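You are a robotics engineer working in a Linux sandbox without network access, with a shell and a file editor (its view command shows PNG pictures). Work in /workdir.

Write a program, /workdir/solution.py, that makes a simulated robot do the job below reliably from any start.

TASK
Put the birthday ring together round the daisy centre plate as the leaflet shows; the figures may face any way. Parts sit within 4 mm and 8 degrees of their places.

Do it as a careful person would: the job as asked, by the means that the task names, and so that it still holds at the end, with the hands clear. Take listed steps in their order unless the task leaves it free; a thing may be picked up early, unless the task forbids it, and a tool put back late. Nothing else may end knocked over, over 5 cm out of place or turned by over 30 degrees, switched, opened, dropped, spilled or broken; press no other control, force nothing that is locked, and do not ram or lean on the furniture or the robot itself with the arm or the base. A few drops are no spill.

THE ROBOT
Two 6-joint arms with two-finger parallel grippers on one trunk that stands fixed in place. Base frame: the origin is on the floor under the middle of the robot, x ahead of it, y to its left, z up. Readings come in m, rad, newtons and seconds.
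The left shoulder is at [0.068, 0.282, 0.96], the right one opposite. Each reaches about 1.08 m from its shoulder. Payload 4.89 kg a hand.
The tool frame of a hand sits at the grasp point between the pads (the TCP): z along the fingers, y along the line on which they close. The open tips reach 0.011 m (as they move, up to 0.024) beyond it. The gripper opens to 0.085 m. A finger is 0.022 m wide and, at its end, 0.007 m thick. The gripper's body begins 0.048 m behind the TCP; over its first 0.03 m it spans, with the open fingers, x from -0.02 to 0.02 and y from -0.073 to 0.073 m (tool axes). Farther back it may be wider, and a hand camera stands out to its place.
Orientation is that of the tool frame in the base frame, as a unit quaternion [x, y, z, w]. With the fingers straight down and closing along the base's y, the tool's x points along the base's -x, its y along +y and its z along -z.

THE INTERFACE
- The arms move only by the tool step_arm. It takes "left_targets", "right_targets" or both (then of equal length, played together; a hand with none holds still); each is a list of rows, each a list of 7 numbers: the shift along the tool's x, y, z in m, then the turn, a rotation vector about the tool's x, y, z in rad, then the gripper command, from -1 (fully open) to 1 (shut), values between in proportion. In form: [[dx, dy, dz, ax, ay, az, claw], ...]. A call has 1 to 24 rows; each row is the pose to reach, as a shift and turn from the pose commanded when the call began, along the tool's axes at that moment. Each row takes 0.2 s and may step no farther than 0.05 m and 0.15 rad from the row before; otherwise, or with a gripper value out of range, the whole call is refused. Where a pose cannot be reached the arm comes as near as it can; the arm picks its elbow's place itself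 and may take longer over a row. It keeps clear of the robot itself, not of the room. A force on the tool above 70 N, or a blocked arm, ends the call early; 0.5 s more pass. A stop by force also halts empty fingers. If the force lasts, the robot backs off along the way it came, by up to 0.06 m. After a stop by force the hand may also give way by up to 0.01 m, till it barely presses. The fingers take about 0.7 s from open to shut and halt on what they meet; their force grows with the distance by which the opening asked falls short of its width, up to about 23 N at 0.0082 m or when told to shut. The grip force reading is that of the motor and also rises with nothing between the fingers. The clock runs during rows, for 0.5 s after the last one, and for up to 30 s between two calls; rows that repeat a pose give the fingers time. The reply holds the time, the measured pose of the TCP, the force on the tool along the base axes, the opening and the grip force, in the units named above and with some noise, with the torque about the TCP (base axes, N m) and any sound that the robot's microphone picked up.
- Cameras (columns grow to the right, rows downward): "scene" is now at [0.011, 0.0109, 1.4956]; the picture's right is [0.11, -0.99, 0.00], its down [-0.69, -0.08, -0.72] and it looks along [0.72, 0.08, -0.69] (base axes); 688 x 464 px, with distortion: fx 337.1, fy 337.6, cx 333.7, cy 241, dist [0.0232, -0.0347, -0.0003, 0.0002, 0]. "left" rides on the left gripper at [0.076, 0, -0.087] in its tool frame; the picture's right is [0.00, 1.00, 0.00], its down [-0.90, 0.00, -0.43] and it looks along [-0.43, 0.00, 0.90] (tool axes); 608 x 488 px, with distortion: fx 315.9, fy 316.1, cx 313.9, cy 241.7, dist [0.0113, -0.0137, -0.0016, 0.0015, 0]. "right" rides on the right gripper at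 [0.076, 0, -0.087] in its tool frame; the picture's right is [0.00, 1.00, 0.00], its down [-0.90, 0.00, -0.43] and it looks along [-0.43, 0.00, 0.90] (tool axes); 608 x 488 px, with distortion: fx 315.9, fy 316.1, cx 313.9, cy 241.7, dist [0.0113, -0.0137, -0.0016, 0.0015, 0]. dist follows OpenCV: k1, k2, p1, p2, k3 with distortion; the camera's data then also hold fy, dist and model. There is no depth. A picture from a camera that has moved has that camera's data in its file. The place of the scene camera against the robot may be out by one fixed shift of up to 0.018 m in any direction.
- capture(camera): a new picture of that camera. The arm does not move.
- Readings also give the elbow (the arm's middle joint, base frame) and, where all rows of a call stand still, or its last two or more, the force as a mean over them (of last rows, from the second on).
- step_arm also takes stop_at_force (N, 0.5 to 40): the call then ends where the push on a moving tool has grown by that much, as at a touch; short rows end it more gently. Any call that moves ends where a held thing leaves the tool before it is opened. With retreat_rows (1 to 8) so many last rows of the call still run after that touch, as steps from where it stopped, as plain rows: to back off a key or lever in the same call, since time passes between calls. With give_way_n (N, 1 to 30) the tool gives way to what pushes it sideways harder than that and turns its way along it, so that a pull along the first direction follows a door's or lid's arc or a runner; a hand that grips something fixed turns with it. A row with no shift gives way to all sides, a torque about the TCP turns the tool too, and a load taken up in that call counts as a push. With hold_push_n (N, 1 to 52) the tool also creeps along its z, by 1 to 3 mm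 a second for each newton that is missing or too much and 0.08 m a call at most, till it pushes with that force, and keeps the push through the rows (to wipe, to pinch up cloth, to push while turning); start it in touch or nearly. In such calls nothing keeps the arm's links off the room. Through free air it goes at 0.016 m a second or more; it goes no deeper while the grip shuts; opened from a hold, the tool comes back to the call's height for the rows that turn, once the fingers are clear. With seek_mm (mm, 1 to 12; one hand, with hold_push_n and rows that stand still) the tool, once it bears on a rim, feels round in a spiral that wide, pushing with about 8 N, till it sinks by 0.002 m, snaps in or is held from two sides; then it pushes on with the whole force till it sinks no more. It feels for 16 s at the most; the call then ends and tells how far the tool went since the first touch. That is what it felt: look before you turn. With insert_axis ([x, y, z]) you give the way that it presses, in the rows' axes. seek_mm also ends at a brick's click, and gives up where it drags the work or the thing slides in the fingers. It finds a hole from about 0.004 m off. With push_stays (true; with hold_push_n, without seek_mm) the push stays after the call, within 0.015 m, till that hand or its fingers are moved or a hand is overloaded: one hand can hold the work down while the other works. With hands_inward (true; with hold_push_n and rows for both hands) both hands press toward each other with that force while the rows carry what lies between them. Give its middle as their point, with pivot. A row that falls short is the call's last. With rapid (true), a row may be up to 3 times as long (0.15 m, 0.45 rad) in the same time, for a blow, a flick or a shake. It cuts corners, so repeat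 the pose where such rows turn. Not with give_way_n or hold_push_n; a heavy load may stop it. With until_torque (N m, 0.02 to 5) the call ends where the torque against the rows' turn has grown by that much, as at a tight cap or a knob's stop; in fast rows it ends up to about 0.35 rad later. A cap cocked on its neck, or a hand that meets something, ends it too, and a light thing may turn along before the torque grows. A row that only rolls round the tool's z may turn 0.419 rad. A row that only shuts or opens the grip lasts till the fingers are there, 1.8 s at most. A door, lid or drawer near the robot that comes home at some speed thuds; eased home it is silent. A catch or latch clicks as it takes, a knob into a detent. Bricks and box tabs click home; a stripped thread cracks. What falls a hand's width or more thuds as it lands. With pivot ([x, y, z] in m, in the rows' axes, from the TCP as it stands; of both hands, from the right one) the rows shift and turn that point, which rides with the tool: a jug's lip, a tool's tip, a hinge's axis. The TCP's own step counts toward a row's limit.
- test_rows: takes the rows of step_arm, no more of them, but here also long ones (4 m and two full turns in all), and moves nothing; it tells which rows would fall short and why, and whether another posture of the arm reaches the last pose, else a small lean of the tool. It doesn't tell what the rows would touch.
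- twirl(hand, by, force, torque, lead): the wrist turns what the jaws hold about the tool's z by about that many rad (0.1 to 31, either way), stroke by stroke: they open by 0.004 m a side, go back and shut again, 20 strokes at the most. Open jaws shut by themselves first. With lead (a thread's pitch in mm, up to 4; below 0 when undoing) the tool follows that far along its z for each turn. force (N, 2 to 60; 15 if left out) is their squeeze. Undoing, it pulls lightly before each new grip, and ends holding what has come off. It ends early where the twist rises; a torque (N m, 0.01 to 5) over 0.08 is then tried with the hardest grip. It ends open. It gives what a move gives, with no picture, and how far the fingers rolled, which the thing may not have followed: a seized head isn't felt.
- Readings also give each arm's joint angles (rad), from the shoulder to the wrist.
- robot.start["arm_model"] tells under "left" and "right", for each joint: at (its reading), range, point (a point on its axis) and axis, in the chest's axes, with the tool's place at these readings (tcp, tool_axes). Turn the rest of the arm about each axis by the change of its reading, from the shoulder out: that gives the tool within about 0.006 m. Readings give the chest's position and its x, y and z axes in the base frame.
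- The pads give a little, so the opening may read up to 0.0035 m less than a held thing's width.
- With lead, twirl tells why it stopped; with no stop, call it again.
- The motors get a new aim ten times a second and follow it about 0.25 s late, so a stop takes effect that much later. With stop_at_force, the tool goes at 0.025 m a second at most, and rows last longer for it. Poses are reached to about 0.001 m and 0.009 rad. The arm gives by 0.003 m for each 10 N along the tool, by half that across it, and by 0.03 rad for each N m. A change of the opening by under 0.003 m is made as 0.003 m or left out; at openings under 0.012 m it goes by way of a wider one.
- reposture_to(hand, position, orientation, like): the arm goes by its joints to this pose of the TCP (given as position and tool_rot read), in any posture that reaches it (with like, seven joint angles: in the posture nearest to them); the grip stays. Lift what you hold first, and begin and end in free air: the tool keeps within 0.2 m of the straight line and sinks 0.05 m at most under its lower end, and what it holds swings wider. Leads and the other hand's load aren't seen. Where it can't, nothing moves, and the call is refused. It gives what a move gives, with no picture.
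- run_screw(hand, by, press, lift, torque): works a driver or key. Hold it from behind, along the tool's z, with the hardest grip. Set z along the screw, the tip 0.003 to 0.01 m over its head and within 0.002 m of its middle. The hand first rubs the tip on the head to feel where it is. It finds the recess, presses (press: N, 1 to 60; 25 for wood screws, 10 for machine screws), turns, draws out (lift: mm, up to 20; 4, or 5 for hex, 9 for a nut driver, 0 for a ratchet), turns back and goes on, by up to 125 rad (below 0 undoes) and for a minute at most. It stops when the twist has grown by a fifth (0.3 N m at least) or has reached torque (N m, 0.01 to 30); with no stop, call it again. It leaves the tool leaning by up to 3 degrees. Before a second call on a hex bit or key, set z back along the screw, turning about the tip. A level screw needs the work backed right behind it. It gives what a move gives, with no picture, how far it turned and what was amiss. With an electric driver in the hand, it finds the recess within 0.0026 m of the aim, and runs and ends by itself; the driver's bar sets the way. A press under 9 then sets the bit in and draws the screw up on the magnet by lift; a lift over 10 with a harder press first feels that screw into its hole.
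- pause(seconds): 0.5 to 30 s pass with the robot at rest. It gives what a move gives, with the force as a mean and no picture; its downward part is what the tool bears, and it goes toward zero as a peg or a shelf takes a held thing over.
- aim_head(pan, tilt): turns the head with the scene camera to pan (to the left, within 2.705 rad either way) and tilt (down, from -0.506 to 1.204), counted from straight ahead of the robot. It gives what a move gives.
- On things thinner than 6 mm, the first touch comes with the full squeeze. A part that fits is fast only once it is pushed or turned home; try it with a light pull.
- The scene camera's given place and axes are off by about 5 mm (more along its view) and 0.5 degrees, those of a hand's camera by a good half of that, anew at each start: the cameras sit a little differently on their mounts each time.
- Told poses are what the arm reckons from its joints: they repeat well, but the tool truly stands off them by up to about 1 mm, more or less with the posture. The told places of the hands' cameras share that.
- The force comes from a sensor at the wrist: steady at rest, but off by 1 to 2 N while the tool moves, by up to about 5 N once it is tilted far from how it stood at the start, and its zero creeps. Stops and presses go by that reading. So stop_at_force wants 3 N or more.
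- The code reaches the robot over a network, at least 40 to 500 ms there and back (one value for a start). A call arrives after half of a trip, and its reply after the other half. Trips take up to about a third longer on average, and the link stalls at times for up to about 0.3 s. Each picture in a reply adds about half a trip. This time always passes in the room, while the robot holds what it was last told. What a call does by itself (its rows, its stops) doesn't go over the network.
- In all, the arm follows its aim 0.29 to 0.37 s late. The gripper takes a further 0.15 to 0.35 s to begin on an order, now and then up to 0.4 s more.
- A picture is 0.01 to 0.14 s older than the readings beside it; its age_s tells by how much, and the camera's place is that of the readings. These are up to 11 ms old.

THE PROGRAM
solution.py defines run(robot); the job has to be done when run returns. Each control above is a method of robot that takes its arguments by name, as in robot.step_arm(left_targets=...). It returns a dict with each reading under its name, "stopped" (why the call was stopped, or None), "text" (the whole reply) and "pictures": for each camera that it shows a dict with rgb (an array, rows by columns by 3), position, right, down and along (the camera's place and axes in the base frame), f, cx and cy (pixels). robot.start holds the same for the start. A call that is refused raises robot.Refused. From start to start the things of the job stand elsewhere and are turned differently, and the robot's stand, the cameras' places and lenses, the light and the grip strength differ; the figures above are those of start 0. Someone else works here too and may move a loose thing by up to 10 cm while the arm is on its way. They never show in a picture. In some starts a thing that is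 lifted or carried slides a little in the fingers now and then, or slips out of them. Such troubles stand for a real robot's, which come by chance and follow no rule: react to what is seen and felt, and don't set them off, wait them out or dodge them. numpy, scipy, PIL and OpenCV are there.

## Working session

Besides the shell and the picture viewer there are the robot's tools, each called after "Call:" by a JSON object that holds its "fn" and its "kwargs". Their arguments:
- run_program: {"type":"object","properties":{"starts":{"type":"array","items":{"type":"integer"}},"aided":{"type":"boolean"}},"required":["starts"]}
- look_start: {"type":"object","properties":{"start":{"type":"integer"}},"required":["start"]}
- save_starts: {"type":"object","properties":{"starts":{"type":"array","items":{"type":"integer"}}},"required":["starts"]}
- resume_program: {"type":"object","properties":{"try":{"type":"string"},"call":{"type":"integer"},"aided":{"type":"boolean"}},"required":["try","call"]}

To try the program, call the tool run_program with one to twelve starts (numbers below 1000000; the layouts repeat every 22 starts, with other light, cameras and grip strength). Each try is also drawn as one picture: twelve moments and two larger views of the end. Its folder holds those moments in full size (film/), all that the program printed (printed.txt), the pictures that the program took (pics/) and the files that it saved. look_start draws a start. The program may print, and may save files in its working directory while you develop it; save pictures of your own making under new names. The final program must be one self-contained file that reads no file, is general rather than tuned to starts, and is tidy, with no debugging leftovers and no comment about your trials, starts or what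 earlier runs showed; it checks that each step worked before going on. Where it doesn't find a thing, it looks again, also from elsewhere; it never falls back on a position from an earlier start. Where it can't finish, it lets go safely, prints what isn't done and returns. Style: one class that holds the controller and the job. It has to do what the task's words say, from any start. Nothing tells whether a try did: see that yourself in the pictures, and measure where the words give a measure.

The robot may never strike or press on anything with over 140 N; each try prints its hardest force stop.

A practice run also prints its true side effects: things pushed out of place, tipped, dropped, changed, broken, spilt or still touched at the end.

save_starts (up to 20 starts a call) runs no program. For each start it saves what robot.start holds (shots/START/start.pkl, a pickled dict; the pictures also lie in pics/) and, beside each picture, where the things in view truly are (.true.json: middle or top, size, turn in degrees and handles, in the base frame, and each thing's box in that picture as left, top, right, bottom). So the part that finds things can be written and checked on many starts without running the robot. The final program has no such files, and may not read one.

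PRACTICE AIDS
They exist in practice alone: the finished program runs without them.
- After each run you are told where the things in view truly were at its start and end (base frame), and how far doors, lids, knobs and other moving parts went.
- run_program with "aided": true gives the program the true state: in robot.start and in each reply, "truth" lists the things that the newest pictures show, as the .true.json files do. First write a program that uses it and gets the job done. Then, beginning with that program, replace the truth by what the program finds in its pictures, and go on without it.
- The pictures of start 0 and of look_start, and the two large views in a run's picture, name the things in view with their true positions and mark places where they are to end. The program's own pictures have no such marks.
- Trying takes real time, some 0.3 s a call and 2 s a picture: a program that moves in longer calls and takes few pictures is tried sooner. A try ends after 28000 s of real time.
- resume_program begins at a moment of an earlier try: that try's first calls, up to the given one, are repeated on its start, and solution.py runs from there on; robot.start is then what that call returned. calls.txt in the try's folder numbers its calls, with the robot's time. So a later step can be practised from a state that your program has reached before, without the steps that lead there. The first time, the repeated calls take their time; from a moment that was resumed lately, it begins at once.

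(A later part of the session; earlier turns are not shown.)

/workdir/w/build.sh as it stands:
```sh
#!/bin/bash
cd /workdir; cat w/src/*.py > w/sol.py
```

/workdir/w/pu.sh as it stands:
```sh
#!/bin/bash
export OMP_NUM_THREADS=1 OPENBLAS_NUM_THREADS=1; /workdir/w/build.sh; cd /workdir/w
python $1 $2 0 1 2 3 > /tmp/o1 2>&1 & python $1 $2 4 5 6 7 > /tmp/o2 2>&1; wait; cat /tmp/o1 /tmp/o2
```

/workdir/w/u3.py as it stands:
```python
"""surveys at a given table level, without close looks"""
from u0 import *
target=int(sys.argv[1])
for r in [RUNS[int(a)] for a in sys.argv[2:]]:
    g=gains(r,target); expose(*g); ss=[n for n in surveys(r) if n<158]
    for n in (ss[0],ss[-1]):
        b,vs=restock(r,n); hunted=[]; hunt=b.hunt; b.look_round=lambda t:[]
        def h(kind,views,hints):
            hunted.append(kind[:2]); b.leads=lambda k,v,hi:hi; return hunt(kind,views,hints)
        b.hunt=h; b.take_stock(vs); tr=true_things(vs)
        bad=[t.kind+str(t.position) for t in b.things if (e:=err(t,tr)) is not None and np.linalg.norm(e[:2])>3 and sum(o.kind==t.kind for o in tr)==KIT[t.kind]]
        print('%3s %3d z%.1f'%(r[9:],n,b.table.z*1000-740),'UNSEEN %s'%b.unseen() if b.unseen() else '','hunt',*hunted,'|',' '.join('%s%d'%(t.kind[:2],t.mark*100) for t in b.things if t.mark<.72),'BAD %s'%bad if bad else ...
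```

```bash
cd /workdir/w; cat src/60_class.py
```

```text
# ------------------------------------------------------------------------------------- the job

# What the kit holds, in the order in which it is sought.
KIT = {'rack': 1, 'plate': 1, **dict.fromkeys(RING_ORDER, 1), 'holder': 4, 'fir': 1, 'heart': 1, 'ladybird': 1,
       'daisy': 1, 'candle': 4}
PARK = {'left': np.array([0.42, 0.3, 1.02, 0, 0]), 'right': np.array([0.42, -0.4, 1.02, 0, 0])}
HUB = {'left': (0.62, 0.08), 'right': (0.62, -0.12)}
SURVEY = {
    'left': [(0.715, 0.27, 1.04, 0, 0), (0.85, 0.27, 1.01, 0, 0.2), (0.8, 0.245, 0.975, -1.57, 0),
             (0.9, 0.07, 0.99, 0, 0.3), (0.88, 0.2, 0.94, 2.5, -0.15), (0.78, 0.215, 0.995, 1.57, 0.25),
             (0.7, 0.14, 0.99, 0, -0.4)],
    'right': [(0.715, -0.15, 1.04, 0, 0), (0.85, -0.15, 1.01, 0, 0.2), (0.8, -0.225, 0.975, 1.57, 0),
              (0.72, -0.06, 0.99, 0, -0.4), (0.76, -0.045, 0.995, -1.57, 0.25), (0.86, -0.145, 0.94, -2.3, -0.15)],
}
LIKELY, SURE = 0.54, 0.7    # marks of a finding
EASY = 4.0          # cost up to which a part is carried straight to its place
MOST_SETBACKS = 8   # in a row, with no part gained
MOST_DETOURS = 8    # moves in a row that put no part in


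class RingBuilder:
    """Drives the robot through the job. A step that fails raises RuntimeError, and a new survey follows."""

    def __init__(self, robot):
        self.robot = robot
        self.reading = dict(robot.start)
        self.claw = {hand: -1.0 for hand in HANDS}
        self.mount = {hand: np.zeros(6) for hand in HANDS}
        self.calibrated = False
        self.table = Record(z=0.74, front=0.6, left=0.55, leaflets=[], clutter=np.zeros(MAP.shape[:2], bool))
        self.things = []
        self.load = None
        self.handled = None
        self.surveys = 0
        self.random = np.random.default_rng(0)

    # --------------------------------------------------------------------------------- moving

    def pose(self, hand):
        axes = Rotation.from_quat(self.reading[hand + '_tool_rot']).as_matrix()
        return np.array(self.reading[hand + '_position']), axes

    def stance(self, hand):
        return unwound(hand, stance_of(*self.pose(hand)))

    def follow(self, hand, stances, **options):
        """Play the stances as rows; returns why the arm stopped early, if it did."""
        position, axes = self.pose(hand)
        for rows in np.array_split(stances, int(np.ceil(len(stances) / 20))):
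            turns = Rotation.from_matrix(axes.T @ tool_axes(rows)).as_rotvec()
            targets = np.c_[(rows[:, :3] - position) @ axes, turns, np.full(len(rows), self.claw[hand])]
            self.reading.update(self.robot.step_arm(**{hand + '_targets': targets.tolist()}, **options))
            self.track_load()
            if self.reading['stopped']:
                return self.reading['stopped']
            position, axes = rows[-1, :3], tool_axes(rows[-1])
        return None

    def glide(self, hand, path):
        """Go through free air along the stances, and check that the hand arrived."""
        rows = eased(np.vstack([self.stance(hand), path]), 0.032 if self.load else 0.045, 0.12)
        stopped = self.follow(hand, np.vstack([rows, rows[-1]]))
        if stopped or np.linalg.norm(self.pose(hand)[0] - rows[-1, :3]) > 0.015:
            raise RuntimeError(f'the {hand} hand did not arrive: {stopped or "out of reach"}')

    def feel_down(self, hand, stance, step):
        """Go gently to the stance or to a touch; returns by how much the hand stayed above it."""
        self.follow(hand, eased(np.array([self.stance(hand), unwound(hand, stance)]), step, 0.05), stop_at_force=5)
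        return self.pose(hand)[0][2] - stance[2]

    def set_opening(self, hand, opening):
        self.claw[hand] = claw_for(opening)
        self.reading.update(self.robot.step_arm(**{hand + '_targets': [[0.0] * 6 + [self.claw[hand]]] * 2}))

    def track_load(self):
        """Keep the held part's pose up to date, and notice when it is gone."""
        if self.load:
            load = self.load
            position, axes = self.pose(load.hand)
            load.thing.position, load.thing.axes = position + axes @ load.position, axes @ load.axes
            if self.reading[load.hand + '_opening'] < load.width - min(0.006, load.width / 2):
                self.load = None
                raise RuntimeError(f'the {load.thing.kind} slipped out of the fingers')

    def standing(self, *apart):
        """The known things but for the held one and those named."""
        apart = (*apart, self.load.thing) if self.load else apart
        return [thing for thing in self.things if not any(thing is other for other in apart)]

    def aloft(self, stances, height):
        """The stances, raised if need be so that the hand and its load clear this height over the table."""
        points = hand_points(0.0)
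        if self.load:
            points = np.vstack([points, in_base(self.load, self.load.thing.shape.points)])
        lowest = stances[:, 2] + (tool_axes(stances)[:, 2] @ points.T).min(1)
        return raised(stances, np.maximum(self.table.z + height + 0.015 - lowest, 0))

    def passable(self, hand, stances, field):
        """Which stances are within reach and leave room for the hand and its load."""
        fine = posture(hand, stances).stretch < MOST_STRETCH
        fine &= stance_room(field, hand, stances, self.reading[hand + '_opening']) >= LEAST_ROOM
        if self.load:
            cloud = in_base(self.load, self.load.thing.shape.points[::4]) @ np.swapaxes(tool_axes(stances), 1, 2)
            fine &= room_around(field, cloud + stances[:, None, :3], 0.0).min(1) >= LEAST_ROOM
        return fine

    def travel(self, hand, goal, opening=None):
        """Go up, across and down to the stance, drawn in toward the robot where reach or room ask for it."""
        if goal is not PARK[hand]:
            self.park(HANDS[1 - HANDS.index(hand)])
        field = make_field(self.standing(), self.table)
        here, goal = self.stance(hand), unwound(hand, goal)
        line = self.aloft(np.linspace(*self.aloft(np.array([here, goal]), field.top), 17), field.top)
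        if line[0, 2] > here[2] + 2 * MM:
            self.glide(hand, line[:1])
        if opening is not None:
            self.claw[hand] = claw_for(opening)
        inward = np.c_[HUB[hand] - line[:, :2], np.zeros((len(line), 3))]
        shares = np.linspace(0, 1, 21)
        fine = self.passable(hand, (line[:, None] + shares[:, None] * inward[:, None]).reshape(-1, 5), field)
        needed = np.where(fine.reshape(len(line), -1), shares, 1).min(1)
        needed[[0, -1]] = 0
        pull = ndimage.maximum_filter1d(needed, 5) + 0.03 * (needed.max() > 0)
        self.glide(hand, np.vstack([(line + pull[:, None] * inward)[1:-1], line[-1]]))
        if line[-1, 2] > goal[2] + MM:
            self.glide(hand, [goal])

    def park(self, hand):
        if np.linalg.norm(self.pose(hand)[0] - PARK[hand][:3]) > 0.03:
            self.travel(hand, PARK[hand], FULL_OPENING)

    # --------------------------------------------------------------------------------- seeing

    def look(self, hand):
        self.reading.update(self.robot.capture(camera=hand))
        self.track_load()
        return self.make_view(hand, self.reading['pictures'][hand], self.reading)

    def make_view(self, hand, picture, reading):
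        left, _, right = np.linalg.svd(np.c_[picture['right'], picture['down'], picture['along']])
        view = Record(hand=hand, told_position=np.array(picture['position']), told_axes=left @ right,
                      focal=np.array([picture['f'], picture.get('fy', picture['f'])]),
                      centre=np.array([picture['cx'], picture['cy']]), distortion=picture.get('dist', np.zeros(5)),
                      tool_position=np.array(reading[hand + '_position']), opening=reading[hand + '_opening'],
                      tool_axes=Rotation.from_quat(reading[hand + '_tool_rot']).as_matrix(),
                      rgb=np.asarray(picture['rgb'], np.float32)[..., :3], nudge=np.zeros(3), likeness={})
        self.aim(view)
        self.balance(view)
        return view

    def aim(self, view):
        """Set the view's place from the camera's calibration, and mask the gripper out of it."""
        mount = self.mount[view.hand]
        view.position = view.told_position + view.told_axes @ mount[:3] + view.nudge
        view.axes = view.told_axes @ Rotation.from_rotvec(mount[3:]).as_matrix()
        view.map_pixels = {}
        gripper = [cloud @ view.tool_axes.T + view.tool_position + view.nudge
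                   for cloud in (*finger_clouds(view.opening), PALM)]
        view.free = (~silhouette(view, gripper, 5 if self.calibrated else 25)).astype(np.float32)

    def balance(self, view):
        """Work out hue, saturation and brightness against the table's grey, and where the picture is burnt out."""
        smooth = cv2.GaussianBlur(view.rgb, (0, 0), 0.7) + 1
        pixels = project(view, grid(np.arange(0.62, 0.98, 0.012), np.arange(-0.34, 0.5, 0.012), [self.table.z]))
        colours = sample(smooth, pixels[sample(view.free, pixels) > 0.99])
        tints = np.log(colours[:, ::2] / colours[:, 1:2])
        grey = (np.abs(tints).max(1) < 0.3) & (colours.max(1) < 250) & (colours.min(1) > 60)
        alike = np.linalg.norm(tints[grey, None] - tints[grey], axis=-1) < 0.04
        reference = np.median(colours[grey][alike[alike.sum(1).argmax()]], 0) if grey.any() else np.full(3, 170.0)
        balanced = np.minimum(smooth / reference, 256 / reference.max()).astype(np.float32)
        hue, saturation, value = cv2.split(cv2.cvtColor(balanced, cv2.COLOR_RGB2HSV))
        bare = ((saturation < 0.1) & (value > 0.4)) * view.free
        local = (cv2.blur(value * bare, (51, 51)) + 0.02) / (cv2.blur(bare, (51, 51)) + 0.02)
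        view.hsv = np.where(hue > 290, hue - 360, hue), saturation, value / local
        view.burnt = np.clip((smooth.max(-1) - 246) / 6, 0, 1)
        view.telling = 1 - 0.7 * view.burnt * (saturation < 0.08)

    def candidates(self, kind, views, allowed, most):
        """Likely upright poses of a kind of part, by its colour."""
        shape = SHAPES[kind]
        seen = colour_map(views, shape.colour, self.table.z + shape.level)
        inside = section(shape, np.eye(3), shape.level, int(shape.radius / CELL) + 6)
        return [make_thing(kind, (*place, self.table.z), turn('z', angle))
                for place, angle in match_section(seen, allowed, inside, shape.folds, shape.radius, most)]

    def calibrate(self, views, anchors):
        """Adjust the table's height, the cameras' mounts and the anchors' poses until the views agree."""
        spread = np.r_[0.02, np.tile([0.005] * 3 + [0.008] * 3, 2), np.tile([0.02, 0.02, 0.2], len(anchors)),
                       np.full(3 * len(views), 0.25 * MM)]
        so_far = np.zeros(len(spread))
        for search, window in ((0.014, 3.0), (0.005, 2.5), (0, 2.0), (0, 1.5), (0, 1.5)):
            rows, offsets = [np.zeros((0, len(spread)))], [[]]
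            for v, view in enumerate(views):
                for a, anchor in enumerate(anchors):
                    scan = scan_edges(anchor, view, anchors[:a] + anchors[a + 1:], 22 if search else 3)
                    if len(scan.points) < 40:
                        continue
                    slopes = motion_slopes(scan, anchor.position)
                    guess = best_motion(scan, slopes, trial_motions(anchor.shape, search, 4 * search))
                    offset, found = nearest_edges(scan, slopes @ guess, window)
                    row = np.zeros((len(offset), len(spread)))
                    mount, pose, nudge = 1 + 6 * HANDS.index(view.hand), 13 + 3 * a, 13 + 3 * (len(anchors) + v)
                    row[:, 0] = slopes[:, 2]
                    row[:, mount:mount + 6] = -motion_slopes(scan, view.position) @ np.kron(np.eye(2), view.told_axes)
                    row[:, pose:pose + 3] = slopes[:, [0, 1, 5]]
                    row[:, nudge:nudge + 3] = -scan.slope
                    rows.append(row[found])
                    offsets.append(offset[found])
            step = solve(np.vstack(rows), np.concatenate(offsets), spread, so_far)
            so_far += step
            self.table.z += step[0]
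            self.mount = {hand: self.mount[hand] + step[1 + 6 * i:7 + 6 * i] for i, hand in enumerate(HANDS)}
            self.calibrated |= not search
            poses, nudges = np.split(step[13:].reshape(-1, 3), [len(anchors)])
            for anchor, (x, y, angle) in zip(anchors, poses):
                displace(anchor, np.array([x, y, step[0], 0, 0, angle]))
            for view, nudge in zip(views, nudges):
                view.nudge += nudge
                self.aim(view)

    def examine(self, guess, views, others, turns=(0,)):
        """Fit an upright guess, in the best of the given turns, to the nearest views that show it."""
        showing = views_of(guess, views, others, 5)
        trials = [make_thing(guess.kind, guess.position, turn('z', angle) @ guess.axes) for angle in turns]
        for trial in trials if showing else ():
            motions = trial_motions(trial.shape, 0.005, 0.4 if is_small(trial) else 0.08)
            mark_fit(trial, showing, others, (0.003, 0.003, 0.001, 0, 0, 0.2), motions)
        return surest(trials)[0]

    def settle(self, guess):
        """The guess, upright on the table or, if it is small and within the rack, on its top or in a hole."""
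        foot = np.array([*guess.position[:2], self.table.z])
        for rack in self.of_kind('rack') if is_small(guess) else ():
            local = (foot + 5 * MM * UP - rack.position) @ rack.axes
            if depth_outside(rack.shape.solids, local[None]).min() < 0:
                in_hole = np.linalg.norm(RACK_HOLES * MM - local[:2], axis=1).min() < 0.007
                foot[2] += RACK_FLOOR * MM if in_hole else rack.shape.height
        return make_thing(guess.kind, foot, turn('z', heading(guess.axes)))

    def adopt(self, trials, before=None):
        """Add the best trials to the known things; a small part that was not there before has to be sure."""
        for trial in surest(trials):
            new = before is not None and not any(
                thing.kind == trial.kind and thing is not self.handled and is_upright(thing)
                and np.linalg.norm(thing.position - trial.position) < 0.004 for thing in before)
            if (trial.kind in self.unseen() and trial.mark > (SURE if new and is_small(trial) else LIKELY)
                    and not any(clash(trial, thing) for thing in self.things)):
                self.things.append(trial)

    def seek(self, kind, views, before):
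        """Find the upright parts of a kind: in the ring, where they were before, by their colour, or in the rack."""
        later = list(KIT)[list(KIT).index(kind) + 1:]
        others = self.things + [thing for thing in before if thing.kind in later and thing is not self.handled
                                and (thing.host or not is_small(thing))]
        folds = SHAPES[kind].folds
        turns = np.arange(4) * np.pi / 2 / folds if folds and kind not in ('rack', *RING_ORDER) else (0,)
        for host in self.hosts(kind):
            for frame in quarter_turns(host) if kind in RING_ORDER else [host]:
                trial = self.examine(seat(kind, frame), views, others, turns)
                trial.host = host
                if sits(trial, frame):
                    self.adopt([trial], before)
        if kind not in self.unseen():
            return []
        missing = KIT[kind] - len(self.of_kind(kind))
        vacant = distance_to(height_map(self.standing(*self.of_kind('rack')), self.table.z) > 0) > 0.005
        guesses = [thing for thing in before if thing.kind == kind and not thing.host and is_upright(thing)]
        guesses += self.candidates(kind, views, table_top(self.table) & vacant, missing + 14)
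        if kind == 'candle':
            guesses += [make_thing(kind, hole, np.eye(3)) for rack in self.of_kind('rack')
                        for hole in in_base(rack, level(RACK_HOLES, RACK_FLOOR))]
        trials = []
        for guess in guesses:
            if not any(trial.mark > SURE and clash(guess, trial) for trial in trials):
                trials.append(self.examine(self.settle(guess), views, others, turns))
            if sum(trial.mark > SURE for trial in trials) >= missing:
                break
        self.adopt(trials, before)
        return surest(trials)[:missing + 2]

    def search(self, guess, views):
        """The best pose, in any attitude, of a part near the guess."""
        kind, showing = guess.kind, views_of(guess, views, self.things, 6)
        trials = [make_thing(kind, guess.position, guess.axes)]
        if not showing:
            return trials[0]
        if is_small(guess):
            supports = height_map([thing for thing in self.things if not is_small(thing)], self.table.z)
            trials = search_poses(kind, middle(guess)[:2], showing, self.table.z, supports, 8)
            trials += [make_thing(kind, 2 * middle(trial) - trial.position, trial.axes * (1, -1, -1))
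                       for trial in trials[:2] if trial.axes[2, 2] < 0.6]
        spread = np.array([0.002] * 3 + [0.15] * 3 if is_small(guess) else [0.01, 0.01, 0.016, 0.2, 0.2, 0.1])
        inland = distance_to(~table_top(self.table))
        for trial in trials:
            for scale in (1, 0) if is_small(guess) else (1, 0.6, 0.4, 0.25, 0.15, 0):
                motions = self.random.uniform(-scale, scale, (1 + int(2000 * scale), 6)) * spread
                mark_fit(trial, showing, self.things, spread, np.vstack([np.zeros(6), motions]))
            on_table = sample(inland, cells_of(middle(trial))) > 0.006
            trial.mark *= on_table and not any(clash(trial, thing) for thing in self.things)
        return surest(trials)[0]

    def leads(self, kind, views, hints):
        """Guesses at where a missing part has got to: the hints, patches of its colour, and round where it was held."""
        yield from hints
        shape, held = SHAPES[kind], self.handled
        if not is_small(make_thing(kind, np.zeros(3), np.eye(3))):
            yield from self.candidates(kind, views, table_top(self.table), 2)
            return
        spots = list(colour_spots(views, shape.colour, self.table, 24))
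        if held and held.kind == kind:
            spots[8:8] = middle(held)[:2] + 1.7 * SEARCH_REACH * grid([0, -1, 1], [0, -1, 1])
        for spot in spots:
            if not any(np.linalg.norm(middle(thing)[:2] - spot) < 0.008 for thing in self.things if is_small(thing)):
                yield make_thing(kind, (*spot, self.table.z + 0.012), np.eye(3))

    def look_round(self, thing):
        """Close views of the thing's place, from sides as different as the arms can take up."""
        stances = grid([0], [0], [0], YAWS[::2], [-0.3, 0, 0.25, 0.5])
        stances[:, :3] = middle(thing) - (0.08 + thing.shape.radius) * tool_axes(stances)[..., 2]
        stances = self.aloft(stances, 0.09)
        sides = unit(stances[:, :3] + tool_axes(stances) @ CAMERA - middle(thing))
        field = make_field(self.things, self.table)
        costs = [stance_costs(field, hand, stances, FULL_OPENING - 2 * FINGER_GAP)
                 + 3 * (SIDE[hand] * thing.position[1] < 0) for hand in HANDS]
        views = []
        for index in sorted(cheapest_apart(np.vstack([sides, sides]), np.concatenate(costs), 0.45, 4)):
            hand = HANDS[index // len(stances)]
            self.travel(hand, stances[index % len(stances)], FULL_OPENING)
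            views.append(self.look(hand))
        return views

    def hunt(self, kind, views, hints):
        """Find a part that may have fallen: first in the views at hand, then for certain from close by."""
        trials = []
        for guess in self.leads(kind, views, hints):
            trials.append(self.search(guess, views))
            if trials[-1].mark > SURE:
                break
        places = np.reshape([middle(trial) for trial in trials], (-1, 3))
        doubts = np.array([-trial.mark if trial.mark > 0.15 else np.inf for trial in trials])
        findings = []
        for index in cheapest_apart(places, doubts, 0.02, 3):
            findings.append(self.search(trials[index], views + self.look_round(trials[index])))
            if findings[-1].mark > SURE:
                break
        for thing in surest(findings):
            if thing.mark > LIKELY:
                if is_small(thing):
                    centre = middle(thing)
                    thing.axes = turn('z', heading(thing.axes)) if is_upright(thing) else leaning(*attitude(thing))
                    thing.position += centre - middle(thing)
                    thing.host = next((host for host in self.vacancies(kind) if sits(thing, host)), None)
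                self.things.append(thing)
                return True
        return False

    def take_stock(self, views):
        """Find the table and every part anew."""
        table, before, self.things = self.table, self.things, []
        if not self.calibrated:
            work_area = (MAP[..., 0] > 0.55) & (MAP[..., 0] < 1.12) & (MAP[..., 1] > -0.45)
            before = [anchor for kind in ('rack', 'plate', *RING_ORDER)
                      for anchor in self.candidates(kind, views, work_area, 1)]
            self.calibrate(views, before)
            table.front, table.left, table.leaflets = find_table(views, table.z)
        near_misses = [trial for kind in KIT for trial in self.seek(kind, views, before) if trial.mark > 0.4]
        for kind in self.unseen():
            while kind in self.unseen():
                hints = [thing for thing in near_misses + before if thing.kind == kind and not any(
                    np.linalg.norm(middle(other) - middle(thing)) < 0.008 for other in self.of_kind(kind))]
                if not self.hunt(kind, views, [hint if hint.host else self.settle(hint) for hint in hints]):
                    break
        self.read_ring()
        if not self.unseen():
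            self.note_clutter(views)

    def note_clutter(self, views):
        """Map what else lies on the table."""
        table = self.table
        clouds = [in_base(thing, cloud) for thing in self.things for cloud in thing.shape.corners]
        for view in views:
            view.free = view.free * ~silhouette(view, clouds, 3)
        stray = (colour_map(views, 'tinted', table.z) > 0.6) & table_top(table)
        stray &= distance_to(height_map(self.things, table.z) > 0) > 0.008
        table.clutter = ndimage.binary_opening(stray, np.ones((4, 4)))

    def survey(self):
        """Look over the table with both hands, each time from somewhat different places, until all is found."""
        for _ in range(3):
            views = []
            for hand in HANDS:
                for stance in SURVEY[hand]:
                    shift = self.random.uniform(-1, 1, 5) * (0.025, 0.04, 0, 0.25, 0) - (0.025, 0, 0, 0, 0)
                    self.travel(hand, stance + shift * (self.surveys > 0), FULL_OPENING)
                    views.append(self.look(hand))
            self.surveys += 1
            self.take_stock(views)
            if not self.unseen():
                return

    def unseen(self):
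        return [kind for kind, count in KIT.items() if len(self.of_kind(kind)) < count]

    def confirm(self, thing, view, reach=0.006):
        """Fit a known thing to a close view; False if the view does not bear it out."""
        trial, others = make_thing(thing.kind, thing.position, thing.axes), [t for t in self.things if t is not thing]
        motions = trial_motions(thing.shape, reach, 0.2 if is_small(thing) else 0.06)
        share, count = fit_edges(trial, [view], others, (0.003, 0.003, 0.0004, 0, 0, 0.1), motions)
        if count < 20 or share < (0.45 if colour_share(trial, [view], others) > 0.3 else 0.75):
            return False
        thing.position, thing.axes = trial.position, trial.axes
        return True
```

```bash
cd /workdir/w; cat src/70_job.py
```

```text
    # --------------------------------------------------------------------------------- the ring

    def of_kind(self, kind):
        return [thing for thing in self.things if thing.kind == kind]

    def hosts(self, kind):
        """The parts of the ring, as far as it is built, that take a part of this kind."""
        return [thing for thing in self.things
                if thing.kind in TAKEN_BY.get(kind, ()) and (thing.host or thing.kind == 'plate')]

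    def vacancies(self, kind):
        return [host for host in self.hosts(kind) if not any(thing.host is host for thing in self.of_kind(kind))]

    def loose(self):
        return [thing for thing in self.standing() if not thing.host and thing.kind not in ('plate', 'rack')]

    def read_ring(self):
        """Turn the plate's frame so that its x points at the yellow piece's place, and note the pieces that are in."""
        pieces = [thing for thing in self.things if thing.kind in RING_ORDER]
        for plate in self.of_kind('plate'):
            plate.axes = max(quarter_turns(plate), key=lambda frame: sum(sits(piece, frame) for piece in pieces)).axes
            for piece in pieces:
                piece.host = plate if sits(piece, plate) else None

    def is_in(self, kind):
        return sum(bool(thing.host) for thing in self.of_kind(kind)) == KIT[kind]

    def next_step(self):
        """The kinds of part in the leaflet's first step that is not done."""
        for kinds in STEPS:
            open_kinds = [kind for kind in kinds if not self.is_in(kind)]
            if open_kinds:
                return open_kinds
        return []

    # --------------------------------------------------------------------------------- choosing

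    def plan(self, thing, starts, goals, host=None, absent=(), grips=None):
        """The cheapest hand and grip to move the part, for each pair of a start and a goal."""
        at_start = make_field(self.standing(thing, *absent), self.table)
        at_goal = make_field(self.standing(thing, host, *absent), self.table) if host else at_start
        if self.load:
            hands, grips, taking = [self.load.hand], [grip_of(self.load)], np.zeros((1, len(starts), 1))
        else:
            hands, grips = HANDS, grips or grips_on(starts[0])
            taking = np.array([grip_costs(at_start, hand, starts, grips) for hand in hands])
            taking += [grip.cost for grip in grips]
            usable = np.flatnonzero(np.isfinite(taking).any((0, 1))).tolist() or [0]
            grips, taking = [grips[i] for i in usable], taking[..., usable]
        costs = taking[:, :, None] + np.array([grip_costs(at_goal, hand, goals, grips) for hand in hands])[:, None]
        costs = np.moveaxis(costs, 0, 2).reshape(len(starts), len(goals), -1)
        return [[Record(thing=thing, goal=goal, host=host, cost=row[best], hand=hands[best // len(grips)],
                        grip=grips[best % len(grips)])
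                 for goal, row, best in zip(goals, block, block.argmin(1))] for block in costs]

    def goals(self, kind, host):
        place = seat(kind, host)
        return [place] if kind in RING_ORDER else all_turns(kind, place.position)

    def direct(self, thing, host, absent=()):
        return cheapest(self.plan(thing, [thing], self.goals(thing.kind, host), host, absent)[0])

    def free_places(self, thing, axes=np.eye(3), clear_of=()):
        """Lists of poses at free places, away from the ring and the given poses; the handiest place comes first."""
        taken = (height_map(self.standing(thing), self.table.z) > 0) | self.table.clutter
        if clear_of:
            taken |= distance_to(height_map(clear_of, self.table.z) > 0) < 0.04
        for plate in self.of_kind('plate'):
            taken |= np.linalg.norm(MAP - plate.position[:2], axis=-1) < RING_OUTER * MM + 0.012
        room = distance_to(taken | ~table_top(self.table))
        cells, spare = MAP[::4, ::4].reshape(-1, 2), room[::4, ::4].ravel()
        small = is_small(thing)
        costs = (np.linalg.norm(cells - (0.76, 0.05), axis=1) + 0.4 * np.linalg.norm(cells - thing.position[:2], axis=1)
                 - 5 * np.minimum(spare, 0.05 if small and is_upright(thing) else 0.08))
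        costs[spare < (0.028 if small else 0.04)] = np.inf
        for cell in cells[cheapest_apart(cells, costs, 0.04 if small else 0.02, 30)]:
            poses = [pose for pose in all_turns(thing.kind, (*cell, self.table.z), axes)
                     if footprint_room(room, pose) > 0.008]
            if poses:
                yield poses

    def detour(self, thing, host, absent=(), places=None, grips=None):
        """The best move to a free place from which the part can go on: to its host, or to a lesser lean."""
        best = Record(cost=np.inf)
        if not self.load and not np.isfinite(self.plan(thing, [thing], [thing], None, absent, grips)[0][0].cost):
            return best
        for tried, poses in enumerate(places or self.free_places(thing)):
            moves = self.plan(thing, [thing], poses, None, absent, grips)[0]
            if (host or not (self.load or is_upright(poses[0]))) and np.isfinite(cheapest(moves).cost):
                goals = (self.goals(thing.kind, host) if host
                         else next(self.free_places(thing, next_rest(poses[0])), poses))
                for move, onward in zip(moves, self.plan(thing, poses, goals, host, absent)):
                    move.cost = 2.5 + 0.3 * move.cost + cheapest(onward).cost
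            best = cheapest([best, *moves])
            if best.cost < 3 + (0.3 if is_upright(thing) else 2) * tried:
                break
        return best

    def put_aside(self, thing, clear_of=(), absent=()):
        """A move to a free place, where the part is to stand or, if it cannot yet, to lie handier."""
        ways = [(np.eye(3), None)]
        if is_small(thing) and not is_upright(thing):
            ways += [(next_rest(thing), None), (thing.axes, None), (thing.axes, loose_grips(thing))]
        for axes, grips in ways:
            move = self.detour(thing, None, absent, self.free_places(thing, axes, clear_of), grips)
            if np.isfinite(move.cost):
                break
        return move

    def in_the_way(self, thing, poses):
        """Loose things that lie where the part is to go."""
        distance = distance_to(height_map(poses, self.table.z) > 0)
        return [other for other in self.loose() if other is not thing and footprint_room(distance, other) < 0.007]

    def along_table(self, thing, goal, hooks=None):
        """The move that draws the part along the table to the goal, or one that clears its way."""
        way = [make_thing(thing.kind, place, thing.axes) for place in np.linspace(thing.position, goal.position, 4)[1:]]
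        fixed = [other for other in self.standing(thing) if other.host or other.kind in ('plate', 'rack')]
        if footprint_room(distance_to(height_map(fixed, self.table.z) > 0), goal) < 0.004:
            return Record(cost=np.inf)
        for blocker in self.in_the_way(thing, way):
            return self.put_aside(blocker, way)
        return self.plan(thing, [thing], [goal], grips=hooks)[0][0]

    def draw_nearer(self, piece):
        """A move that brings a piece within reach of a grip, or nearer to that."""
        moves = [Record(cost=np.inf)]
        for bearing in np.radians([0, 24, -24, 180, 156, 204]):
            behind = piece.axes @ turn('z', bearing)[:, 0]
            for length in (0.04, 0.08) if behind[0] > 0.5 else ():
                goal = make_thing(piece.kind, piece.position - length * behind, piece.axes)
                moves.append(self.along_table(piece, goal, hooks_at(bearing)))
                moves[-1].cost += min(self.holding_cost(piece, goal), 12) + abs(np.sin(bearing))
        return cheapest(moves)

    def holding_cost(self, thing, pose, host=None, absent=()):
        """How awkward it is at best to hold the part in this pose."""
        return self.plan(thing, [pose], [pose], host, absent)[0][0].cost

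    def options(self, pairs):
        """Moves that further a step with these pairs of a part and a host, the most fitting first."""
        on_a_piece = self.table.z + (RING_HEIGHT - 3) * MM
        fallen = [thing for thing in self.loose() if not is_upright(thing) or thing.position[2] > on_a_piece]
        for thing in fallen:
            yield self.put_aside(thing)
        pairs = [(thing, host) for thing, host in pairs if is_upright(thing)]
        pieces = [thing for thing, _ in pairs if thing.kind in RING_ORDER]
        for piece in pieces:
            if not np.isfinite(self.holding_cost(piece, piece, absent=self.loose())):
                yield self.draw_nearer(piece)
        moves = [self.direct(thing, host) for thing, host in pairs
                 if not self.in_the_way(thing, [seat(thing.kind, host)])]
        moves.sort(key=lambda move: move.cost)
        for move in moves if pieces else ():
            if move.cost > EASY:
                yield cheapest([move, self.detour(move.thing, move.host)])
        best_for_place = {(move.thing.kind, id(move.host)): move for move in reversed(moves)}
        yield from sorted((move for move in best_for_place.values() if move.cost <= EASY), key=lambda move: -move.cost)
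        for move in () if pieces else moves:
            yield cheapest([move, self.detour(move.thing, move.host)])
        for thing, host in pairs:
            place = seat(thing.kind, host)
            for blocker in self.in_the_way(thing, [place]) or self.hindering(thing, host):
                yield self.put_aside(blocker, [thing, place])
        for piece in pieces:
            yield self.draw_nearer(piece)
        for thing in fallen:
            for blocker in self.hindering(thing, None):
                yield self.put_aside(blocker, [thing])

    def choose_move(self, kinds):
        """The next move of the step: a part into the ring if that goes well, else one that prepares for it."""
        pairs = [(thing, host) for kind in kinds for host in self.vacancies(kind)
                 for thing in self.loose() if thing.kind == kind]
        for move in self.options(pairs):
            if np.isfinite(move.cost):
                return move
        raise RuntimeError('the ' + ' or the '.join(kinds) + (' cannot be reached' if pairs else ' is not found'))

    def hindering(self, thing, host):
        """The fewest loose things nearby without which the part could be put on the host, or else be stood up."""
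        ends = [thing, seat(thing.kind, host)] if host else [thing]
        near = sorted((other for other in self.loose() if other is not thing), key=lambda other: min(
            np.linalg.norm(other.position - end.position) for end in ends) - other.shape.radius)[:4]
        for group in [[other] for other in near] + [near]:
            move = self.direct(thing, host, group) if host else self.put_aside(thing, absent=group)
            if np.isfinite(move.cost) or host and np.isfinite(self.detour(thing, host, group).cost):
                return group
        return []

    def ring_cost(self, plate):
        """How awkward it is to put the four pieces round a plate in this pose."""
        small = [thing for thing in self.loose() if thing.kind not in RING_ORDER]
        cost = 0
        for index, kinds in enumerate(PIECE_STEPS):
            later = [kind for step in PIECE_STEPS[index + 1:] for kind in step]
            absent = small + [thing for thing in self.things
                              if thing.kind not in (*later, 'rack') and not is_small(thing)]
            for piece in [piece for kind in kinds for piece in self.of_kind(kind)]:
                place = seat(piece.kind, plate)
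                by_detour = 6 + self.holding_cost(piece, place, plate, absent)
                blockers = self.in_the_way(piece, [place])
                cost += min(self.direct(piece, plate, absent).cost, by_detour, 20)
                cost += sum(6 if other.kind in later else other.kind in kinds for other in blockers)
        return cost

    def plate_move(self, plate):
        """A short move of the plate to where the ring has more room, if it lacks that; else None."""
        places = plate.position + grid(*[np.arange(-10, 11) * 0.004] * 2, [0])
        shifts = np.linalg.norm(places - plate.position, axis=1)
        flat = (height_map(self.of_kind('rack'), self.table.z) > 0) | self.table.clutter
        off_table, far = ~table_top(self.table), MAP[..., 0] > 1.0
        crowding = np.maximum(places[:, 0] - 0.895, 0)
        for mask, gap, weight in ((flat, 0.009, 4), (off_table & ~far, 0.002, 2), (off_table & far, 0.03, 1)):
            crowding += weight * np.maximum(RING_OUTER * MM + gap - sample(distance_to(mask), cells_of(places)), 0)
        worthwhile = (shifts < 0.042) & (crowding < crowding[shifts.argmin()] - 0.014)
        for place in places[cheapest_apart(places, np.where(worthwhile, crowding + 0.2 * shifts, np.inf), 0.01, 6)]:
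            move = self.along_table(plate, make_thing('plate', place, plate.axes))
            if np.isfinite(move.cost):
                return move
        return None

    def make_room(self, plate):
        """Shift the plate a little if the ring would not fit where it lies, and choose the yellow piece's tenon."""
        for _ in range(5):
            move = self.plate_move(plate)
            if move:
                self.carry(move)
            if not move or move.thing is plate:
                break
        plate.axes = min(quarter_turns(plate), key=self.ring_cost).axes

    # --------------------------------------------------------------------------------- handling

    def look_down(self, hand, thing, stance, opening):
        """Hold the open hand over the part in this stance and find the part in the picture."""
        for extra in (0.0, 0.05):
            lift = top(thing) + 0.035 - stance[2] + finger_tip(opening)
            if extra:
                self.glide(hand, [raised(self.stance(hand), extra)])
            else:
                self.travel(hand, raised(stance, lift), opening)
            if self.confirm(thing, self.look(hand)):
                return
        raise RuntimeError(f'the {thing.kind} is not where it was')

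    def reach(self, hand, thing, grip):
        """Bring the open fingers down to the part."""
        self.look_down(hand, thing, grip_stance(thing, grip), grip.width + 2 * FINGER_GAP)
        stance = unwound(hand, grip_stance(thing, grip))
        self.glide(hand, [raised(stance, top(thing) + 0.012 + finger_tip(grip.width) - stance[2])])
        if self.feel_down(hand, stance, 0.005) > 0.003:
            raise RuntimeError(f'the fingers met something at the {thing.kind}')

    def grasp(self, hand, thing, grip):
        self.set_opening(hand, 0)
        opening = self.reading[hand + '_opening']
        if not -grip.slack < opening - grip.width < 0.003:
            self.set_opening(hand, grip.width + 2 * FINGER_GAP)
            raise RuntimeError(f'the fingers did not close on the {thing.kind}')
        position, axes = self.pose(hand)
        held = grip.axes.T @ (grip.centre - grip.position)
        held[[0, 2]] = ((in_base(thing, grip.centre) - position) @ axes)[[0, 2]]
        self.load = Record(hand=hand, thing=thing, width=min(grip.width, opening + MM), axes=grip.axes.T,
                           position=held - grip.axes.T @ grip.centre)
        if not is_small(thing) and is_upright(thing) and self.check_load(self.look(hand)) < 0.5:
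            self.load = None
            self.set_opening(hand, grip.width + 2 * FINGER_GAP)
            raise RuntimeError(f'the {thing.kind} is not in the fingers as it should be')

    def draw_inland(self):
        """Bring a small load in from near the table's edges, so that it is not raised where it could be lost."""
        hand, here = self.load.hand, self.stance(self.load.hand)
        inland = distance_to(~table_top(self.table) | (MAP[..., 0] > 1.1))
        shifts = grid(np.arange(-8, 9) * 0.015, np.arange(-8, 9) * 0.015, [0.006, 0.021, 0.03], [0], [0])
        gains = np.minimum(sample(inland, cells_of(middle(self.load.thing) + shifts[:, :3])), 0.13)
        gains = gains - gains[len(shifts) // 2] - 0.15 * np.linalg.norm(shifts[:, :2], axis=1) - shifts[:, 2]
        field = make_field(self.standing(), self.table)
        for shift in shifts[np.argsort(-gains)[:np.sum(gains > 0.005)]]:
            way = np.linspace(raised(here, shift[2]), here + shift, 24)
            if self.passable(hand, way, field).all():
                self.glide(hand, way[:1])
                self.glide(hand, way[1:])
                return

    def load_stance(self, goal):
        """The stance that brings the held part to the goal."""
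        load = self.load
        stance = stance_of(goal.position, goal.axes @ load.axes.T)
        stance[:3] -= tool_axes(stance) @ load.position
        return unwound(load.hand, stance)

    def check_load(self, view):
        """See how the part really sits in the fingers, where it may have slid down."""
        load = self.load
        thing = make_thing(load.thing.kind, load.thing.position, load.thing.axes)
        frame = turn('z', stance_of(view.tool_position, view.tool_axes)[3])
        slides = grid([0], [0], np.arange(-0.01, 0.0001, 0.0005), [0], [0], [0])
        share, _ = fit_edges(thing, [view], [], (0.0003, 0.0003, 0.0005, 0.002, 0.005, 0.005), slides, frame)
        load.position, load.axes = (thing.position - view.tool_position) @ view.tool_axes, view.tool_axes.T @ thing.axes
        self.track_load()
        return share

    def follow_host(self, host, view):
        """Find the host in the view, and take it that what sits on it has moved with it."""
        position, axes = host.position, host.axes
        if not self.confirm(host, view):
            raise RuntimeError(f'the {host.kind} is not where it was')
        change = host.axes @ axes.T
        for thing in self.things:
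            if rests_on(thing, host):
                thing.position, thing.axes = host.position + change @ (thing.position - position), change @ thing.axes

    def put(self, goal, host):
        hand, thing = self.load.hand, self.load.thing
        rim = host.position[2] + host.shape.height - goal.position[2] if host else 0.004
        for _ in range(3):
            self.travel(hand, raised(self.load_stance(goal), rim + 0.022))
            view = self.look(hand)
            self.check_load(view)
            if host:
                self.follow_host(host, view)
                place = seat(thing.kind, host)
                goal = place if thing.kind in RING_ORDER else make_thing(thing.kind, place.position, goal.axes)
            stance = self.load_stance(goal)
            self.glide(hand, [raised(stance, rim + 0.009)])
            press = 2 * MM if is_upright(goal) else -MM
            if self.feel_down(hand, raised(stance, -press), 0.002) < (rim - 0.003 if host else 0.014):
                break
        else:
            raise RuntimeError(f'the {thing.kind} does not go in')
        self.release(goal, host)

    def slide(self, goal):
        """Draw the held part along the table to the goal."""
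        self.feel_down(self.load.hand, raised(self.load_stance(goal), 0.5 * MM), 0.004)
        self.release(goal, None)

    def pull(self, move):
        """Draw the part toward its goal with the finger tips behind it, and see where it has got to."""
        stance = grip_stance(move.goal, move.grip)
        self.feel_down(move.hand, stance, 0.004)
        self.feel_down(move.hand, stance + np.r_[0.005 * unit(move.thing.position - move.goal.position), 0, 0], 0.004)
        move.thing.position = move.goal.position
        self.survey()

    def release(self, goal, host):
        """Let go, rise, and see that the part stays where it was put."""
        hand, thing, opening = self.load.hand, self.load.thing, self.load.width + 2 * FINGER_GAP
        self.load = None
        self.set_opening(hand, opening)
        thing.position[2] = goal.position[2]
        thing.axes = turn('z', heading(thing.axes @ goal.axes.T)) @ goal.axes
        stance = self.stance(hand)
        self.glide(hand, [raised(stance, top(thing) + 0.035 - stance[2] + finger_tip(opening))])
        if not is_upright(thing):
            self.survey()
            return
        view = self.look(hand)
        if host:
            self.follow_host(host, view)
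        if not self.confirm(thing, view) or host and not sits(thing, host):
            raise RuntimeError(f'the {thing.kind} did not stay where it was put')
        thing.host, self.handled = host, None

    def carry(self, move):
        self.handled = move.thing
        self.reach(move.hand, move.thing, move.grip)
        if not move.grip.width:
            self.pull(move)
            return
        self.grasp(move.hand, move.thing, move.grip)
        if move.thing.kind == 'plate':
            self.slide(move.goal)
            return
        if is_small(move.thing):
            self.draw_inland()
        self.put(move.goal, move.host)

    def set_down(self):
        """Put the held part on a free place."""
        move = self.put_aside(self.load.thing)
        if not np.isfinite(move.cost):
            raise RuntimeError(f'there is no free place for the {self.load.thing.kind}')
        self.put(move.goal, None)

    def withdraw(self, hand):
        """Lower what the hand still holds until it rests, let go, and draw the hand back."""
        if self.load and self.load.hand == hand:
            drop = in_base(self.load.thing, self.load.thing.shape.points)[:, 2].min() - self.table.z
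            self.feel_down(hand, raised(self.stance(hand), -drop), 0.004)
            opening, self.load = self.load.width + 2 * FINGER_GAP, None
            self.set_opening(hand, opening)
        self.park(hand)

    # --------------------------------------------------------------------------------- the whole

    def build(self):
        """Work through the leaflet's steps."""
        if not any(thing.host for thing in self.things):
            self.make_room(*self.of_kind('plate'))
        detours = 0
        while self.next_step() and not self.unseen():
            if detours == MOST_DETOURS:
                raise RuntimeError('the work makes no headway')
            move = self.choose_move(self.next_step())
            self.carry(move)
            detours = 0 if move.host else detours + 1

    def attempt(self, action, *arguments):
        """Carry out the action; False if it met with trouble."""
        try:
            action(*arguments)
        except (RuntimeError, self.robot.Refused) as trouble:
            print('Setback:', trouble)
            return False
        return True

    def run(self):
        """Survey and build by turns, until a survey finds the ring complete or nothing more can be done."""
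        setbacks = record = 0
        while setbacks < MOST_SETBACKS:
            if (not self.load or self.attempt(self.set_down)) and self.attempt(self.survey):
                if self.unseen() or not self.next_step():
                    break
                self.attempt(self.build)
            placed = sum(bool(thing.host) for thing in self.things)
            setbacks, record = 0 if placed > record else setbacks + 1, max(placed, record)
        for hand in sorted(HANDS, key=lambda hand: not (self.load and self.load.hand == hand)):
            self.attempt(self.withdraw, hand)
        if self.unseen():
            print('Not found:', ', '.join(self.unseen()))
        left = [kind for kinds in STEPS for kind in kinds if not self.is_in(kind)]
        print('Not put in: ' + ', '.join(left) if left else 'The ring is complete.')


def run(robot):
    RingBuilder(robot).run()
```

```bash
cd /workdir/w; time ./pu.sh u3.py 0; ls ../shots | head -50; cat t0.py
```

```text
 58   1 z0.3  hunt he | da70  cl 8057 0.60 0.50 2
 58 144 z0.3  hunt | fi62 la60  cl 8043 0.60 0.50 2
110   1 z0.2  hunt |   cl 9033 0.60 0.50 2
110  73 z0.2  hunt |   cl 8782 0.60 0.50 2
109   1 z0.8  hunt |   cl 8837 0.60 0.50 2
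109  73 z0.8  hunt | fi70 ca69  cl 8809 0.60 0.50 2
132   1 z1.4  hunt |   cl 9176 0.60 0.50 2
132 114 z1.4  hunt | fi67  cl 8872 0.60 0.50 2
118   1 z-0.6  hunt |   cl 8477 0.60 0.50 2
118  99 z-0.6  hunt |   cl 4753 0.60 0.50 2
157   1 z0.1  hunt |   cl 9909 0.60 0.50 2
157  85 z0.1  hunt |   cl 10277 0.60 0.50 2
117   1 z0.6  hunt |   cl 11730 0.60 0.55 2
117  69 z0.6  hunt | la69 da70  cl 11995 0.60 0.55 2
142   1 z-0.0  hunt |   cl 13389 0.60 0.60 2
142  85 z-0.0  hunt |   cl 13925 0.60 0.60 2
0
1
10
100
101
102
103
104
105
106
107
108
109
11
110
111
112
113
114
115
116
117
118
119
12
120
121
122
123
124
125
126
127
128
129
13
130
131
132
133
134
135
136
137
138
139
14
140
141
142
import sys,pickle,json,time; sys.path.insert(0,'/workdir/w')
from sol import *
np.set_printoptions(precision=2,suppress=True,linewidth=170)
NAMES={'daisy centre plate':'plate','brass candle holder':'holder','cream candle':'candle'}
def short(n): return NAMES.get(n,n.split()[0])
def truth(s):
    out=[]
    for f in ('scene','left','right'):
        for t in json.load(open(f'/workdir/shots/{s}/pics/000_{f}.true.json'))['things']:
            k=short(t['name']); c=np.array(t['centre']); y=np.radians(t['yaw'])
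            if k not in SHAPES: continue
            if k in RING_ORDER: c[:2]+=0.0095*np.array([np.cos(y),np.sin(y)])
            c[2]=t['foot_top_z'][0]
            if not any(o.kind==k and np.linalg.norm(o.position-c)<.005 for o in out): out.append(make_thing(k,c,turn('z',y)))
    return out
def views(b,s):
    vs=[]
    for h in HANDS:
        for k in range(5):
            d=pickle.load(open(f'/workdir/w/sv{s}/s_{h}{k}.pkl','rb')); vs.append(b.make_view(h,d['pic'],d['last']))
    return vs
def overlay(v,things,sc=2,crop=None,mask=True):
    im=v.rgb[...,::-1].astype(np.uint8).copy()
    if mask:
        e=cv2.morphologyEx(v.free.astype(np.uint8),cv2.MORPH_GRADIENT,np.ones((2,2),np.uint8))>0; im[e]=(255,255,0)
    lo=np.zeros(2,int)
    if crop is not None:
        c,r=crop; lo=np.round(project(v,c)).astype(int)-r
        im=cv2.warpAffine(im,np.float32([[1,0,-lo[0]],[0,1,-lo[1]]]),(2*r,2*r))
    im=cv2.resize(im,None,fx=sc,fy=sc,interpolation=cv2.INTER_CUBIC)
    for t in things:
        sc_=scan_edges(t,v,[o for o in things if o is not t],3)
        if not len(sc_.points): continue
        off,ok=nearest_edges(sc_,0,1.5); ok&=abs(off)<0.9
        for p,o in zip(project(v,sc_.points),ok): cv2.circle(im,tuple(int(round(q*16)) for q in (p-lo+.5)*sc-.5),16,(255,0,0) if o else (255,0,255),-1,cv2.LINE_AA,4)
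    return im
def sheet(ims,cols,fn='/tmp/t.png'):
    ims=list(ims); ims+=[np.zeros_like(ims[0])]*(-len(ims)%cols)
    cv2.imwrite(fn,np.vstack([np.hstack(ims[i:i+cols]) for i in range(0,len(ims),cols)]))
def err(t,tr):
    c=[o for o in tr if o.kind==t.kind]
    if not c: return None
    o=min(c,key=lambda o:np.linalg.norm(o.position-t.position)); f=max(t.shape.folds,1)
    return np.r_[(t.position-o.position)*1000, np.degrees(wrap(f*(heading(t.axes)-heading(o.axes)))/f)*(t.shape.folds>0)]
def old_world(s):
    b=RingBuilder(None); b.mount,b.table,an,nud=pickle.load(open(f'/workdir/w/cal{s}.pkl','rb')); b.calibrated=True
    vs=views(b,s)
    for v,n in zip(vs,nud): v.nudge=n; b.aim(v)
    return b,vs,[make_thing(*a) for a in an]
def probes(shape):
    h=int(shape.radius/CELL)+2; m=section(shape,np.eye(3),shape.level,h)>0.99
    m=cv2.erode(m.astype(np.uint8),np.ones((3,3) if shape.radius>.02 else (1,1),np.uint8))>0
    ij=np.argwhere(m); return np.c_[(ij-h)*CELL,np.full(len(ij),shape.level)]
def view_of(b,f):
    d=pickle.load(open(f,'rb')); pic=d['pic']
    h=min(HANDS,key=lambda h:np.linalg.norm(np.array(d['last'][h+'_position'])-pic['position']))
    return b.make_view(h,pic,d['last'])

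def builder(s):
    l=pickle.load(open(f'/workdir/w/sv{s}/s_left0.pkl','rb'))['last']
    return RingBuilder(Record(start=l,Refused=KeyError))

import glob
FILTER=lambda im,hand: im
def look(run,n,b=None):
    """builder and view at the n-th look of a run"""
    run,=glob.glob('/workdir/runs/%03d_*'%run) if isinstance(run,int) else glob.glob('/workdir/runs/'+run)
    f=glob.glob(run+'/**/look%03d.pkl'%n,recursive=True)[0]; d=pickle.load(open(f,'rb'))
    pic=dict(d['pic'],rgb=FILTER(cv2.imdecode(d['pic']['png'],1),d['hand']))
    if b is None:
        b=RingBuilder(Record(start=d['reading'],Refused=KeyError))
        b.mount=d['mount']; b.calibrated=d['calibrated']; b.table=Record(**d['table']); b.table.clutter=np.unpackbits(b.table.clutter)[:MAP[...,0].size].reshape(MAP.shape[:2])>0
        b.things=[make_thing(*t[:3]) for t in d['things']]
        for t,r in zip(b.things,d['things']): t.host=None if r[3] is None else b.things[r[3]]
        if d['load']: b.load=Record(**dict(d['load'],thing=b.things[d['load']['thing']]))
    v=b.make_view(d['hand'],pic,d['reading']); v.why=d['why']; v.truth=d['reading'].get('truth')
    return b,v
def true_thing(v,t,b):
    ts=[o for o in v.truth if short(o['name'])==t.kind]
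    o=min(ts,key=lambda o:np.linalg.norm(o['centre']-t.position)); c=np.array(o['centre']); y=np.radians(o['yaw'])
    if t.kind in RING_ORDER: c[:2]+=0.0095*np.array([np.cos(y),np.sin(y)])
    c[2]=o['foot_top_z'][0]
    r=make_thing(t.kind,c,turn('z',y)); r.tilt=o['tilt']; return r
def target(b,v,kind):
    return min(b.of_kind(kind),key=lambda t:np.linalg.norm((t.position-v.tool_position)[:2]))
def restock(run,n):
    """repeat the survey that begins at look n"""
    b,v=look(run,n); vs=[]
    while len(vs)<13:
        vs.append(look(run,n+len(vs),b)[1]); assert vs[-1].why=='survey'
    return b,vs
def stock(b): return 'unseen %s '%b.unseen()+' '.join('%s%s%d'%(t.kind[:2],'*'*bool(t.host),t.mark*100) for t in b.things)
def surveys(run):
    r,=glob.glob('/workdir/runs/'+run); ns=[int(f[-7:-4]) for f in sorted(glob.glob(r+'/look*.pkl')) if pickle.load(open(f,'rb'))['why']=='survey']
    return ns[::13]
real	1m22.076s
user	2m26.725s
sys	0m8.303s
```

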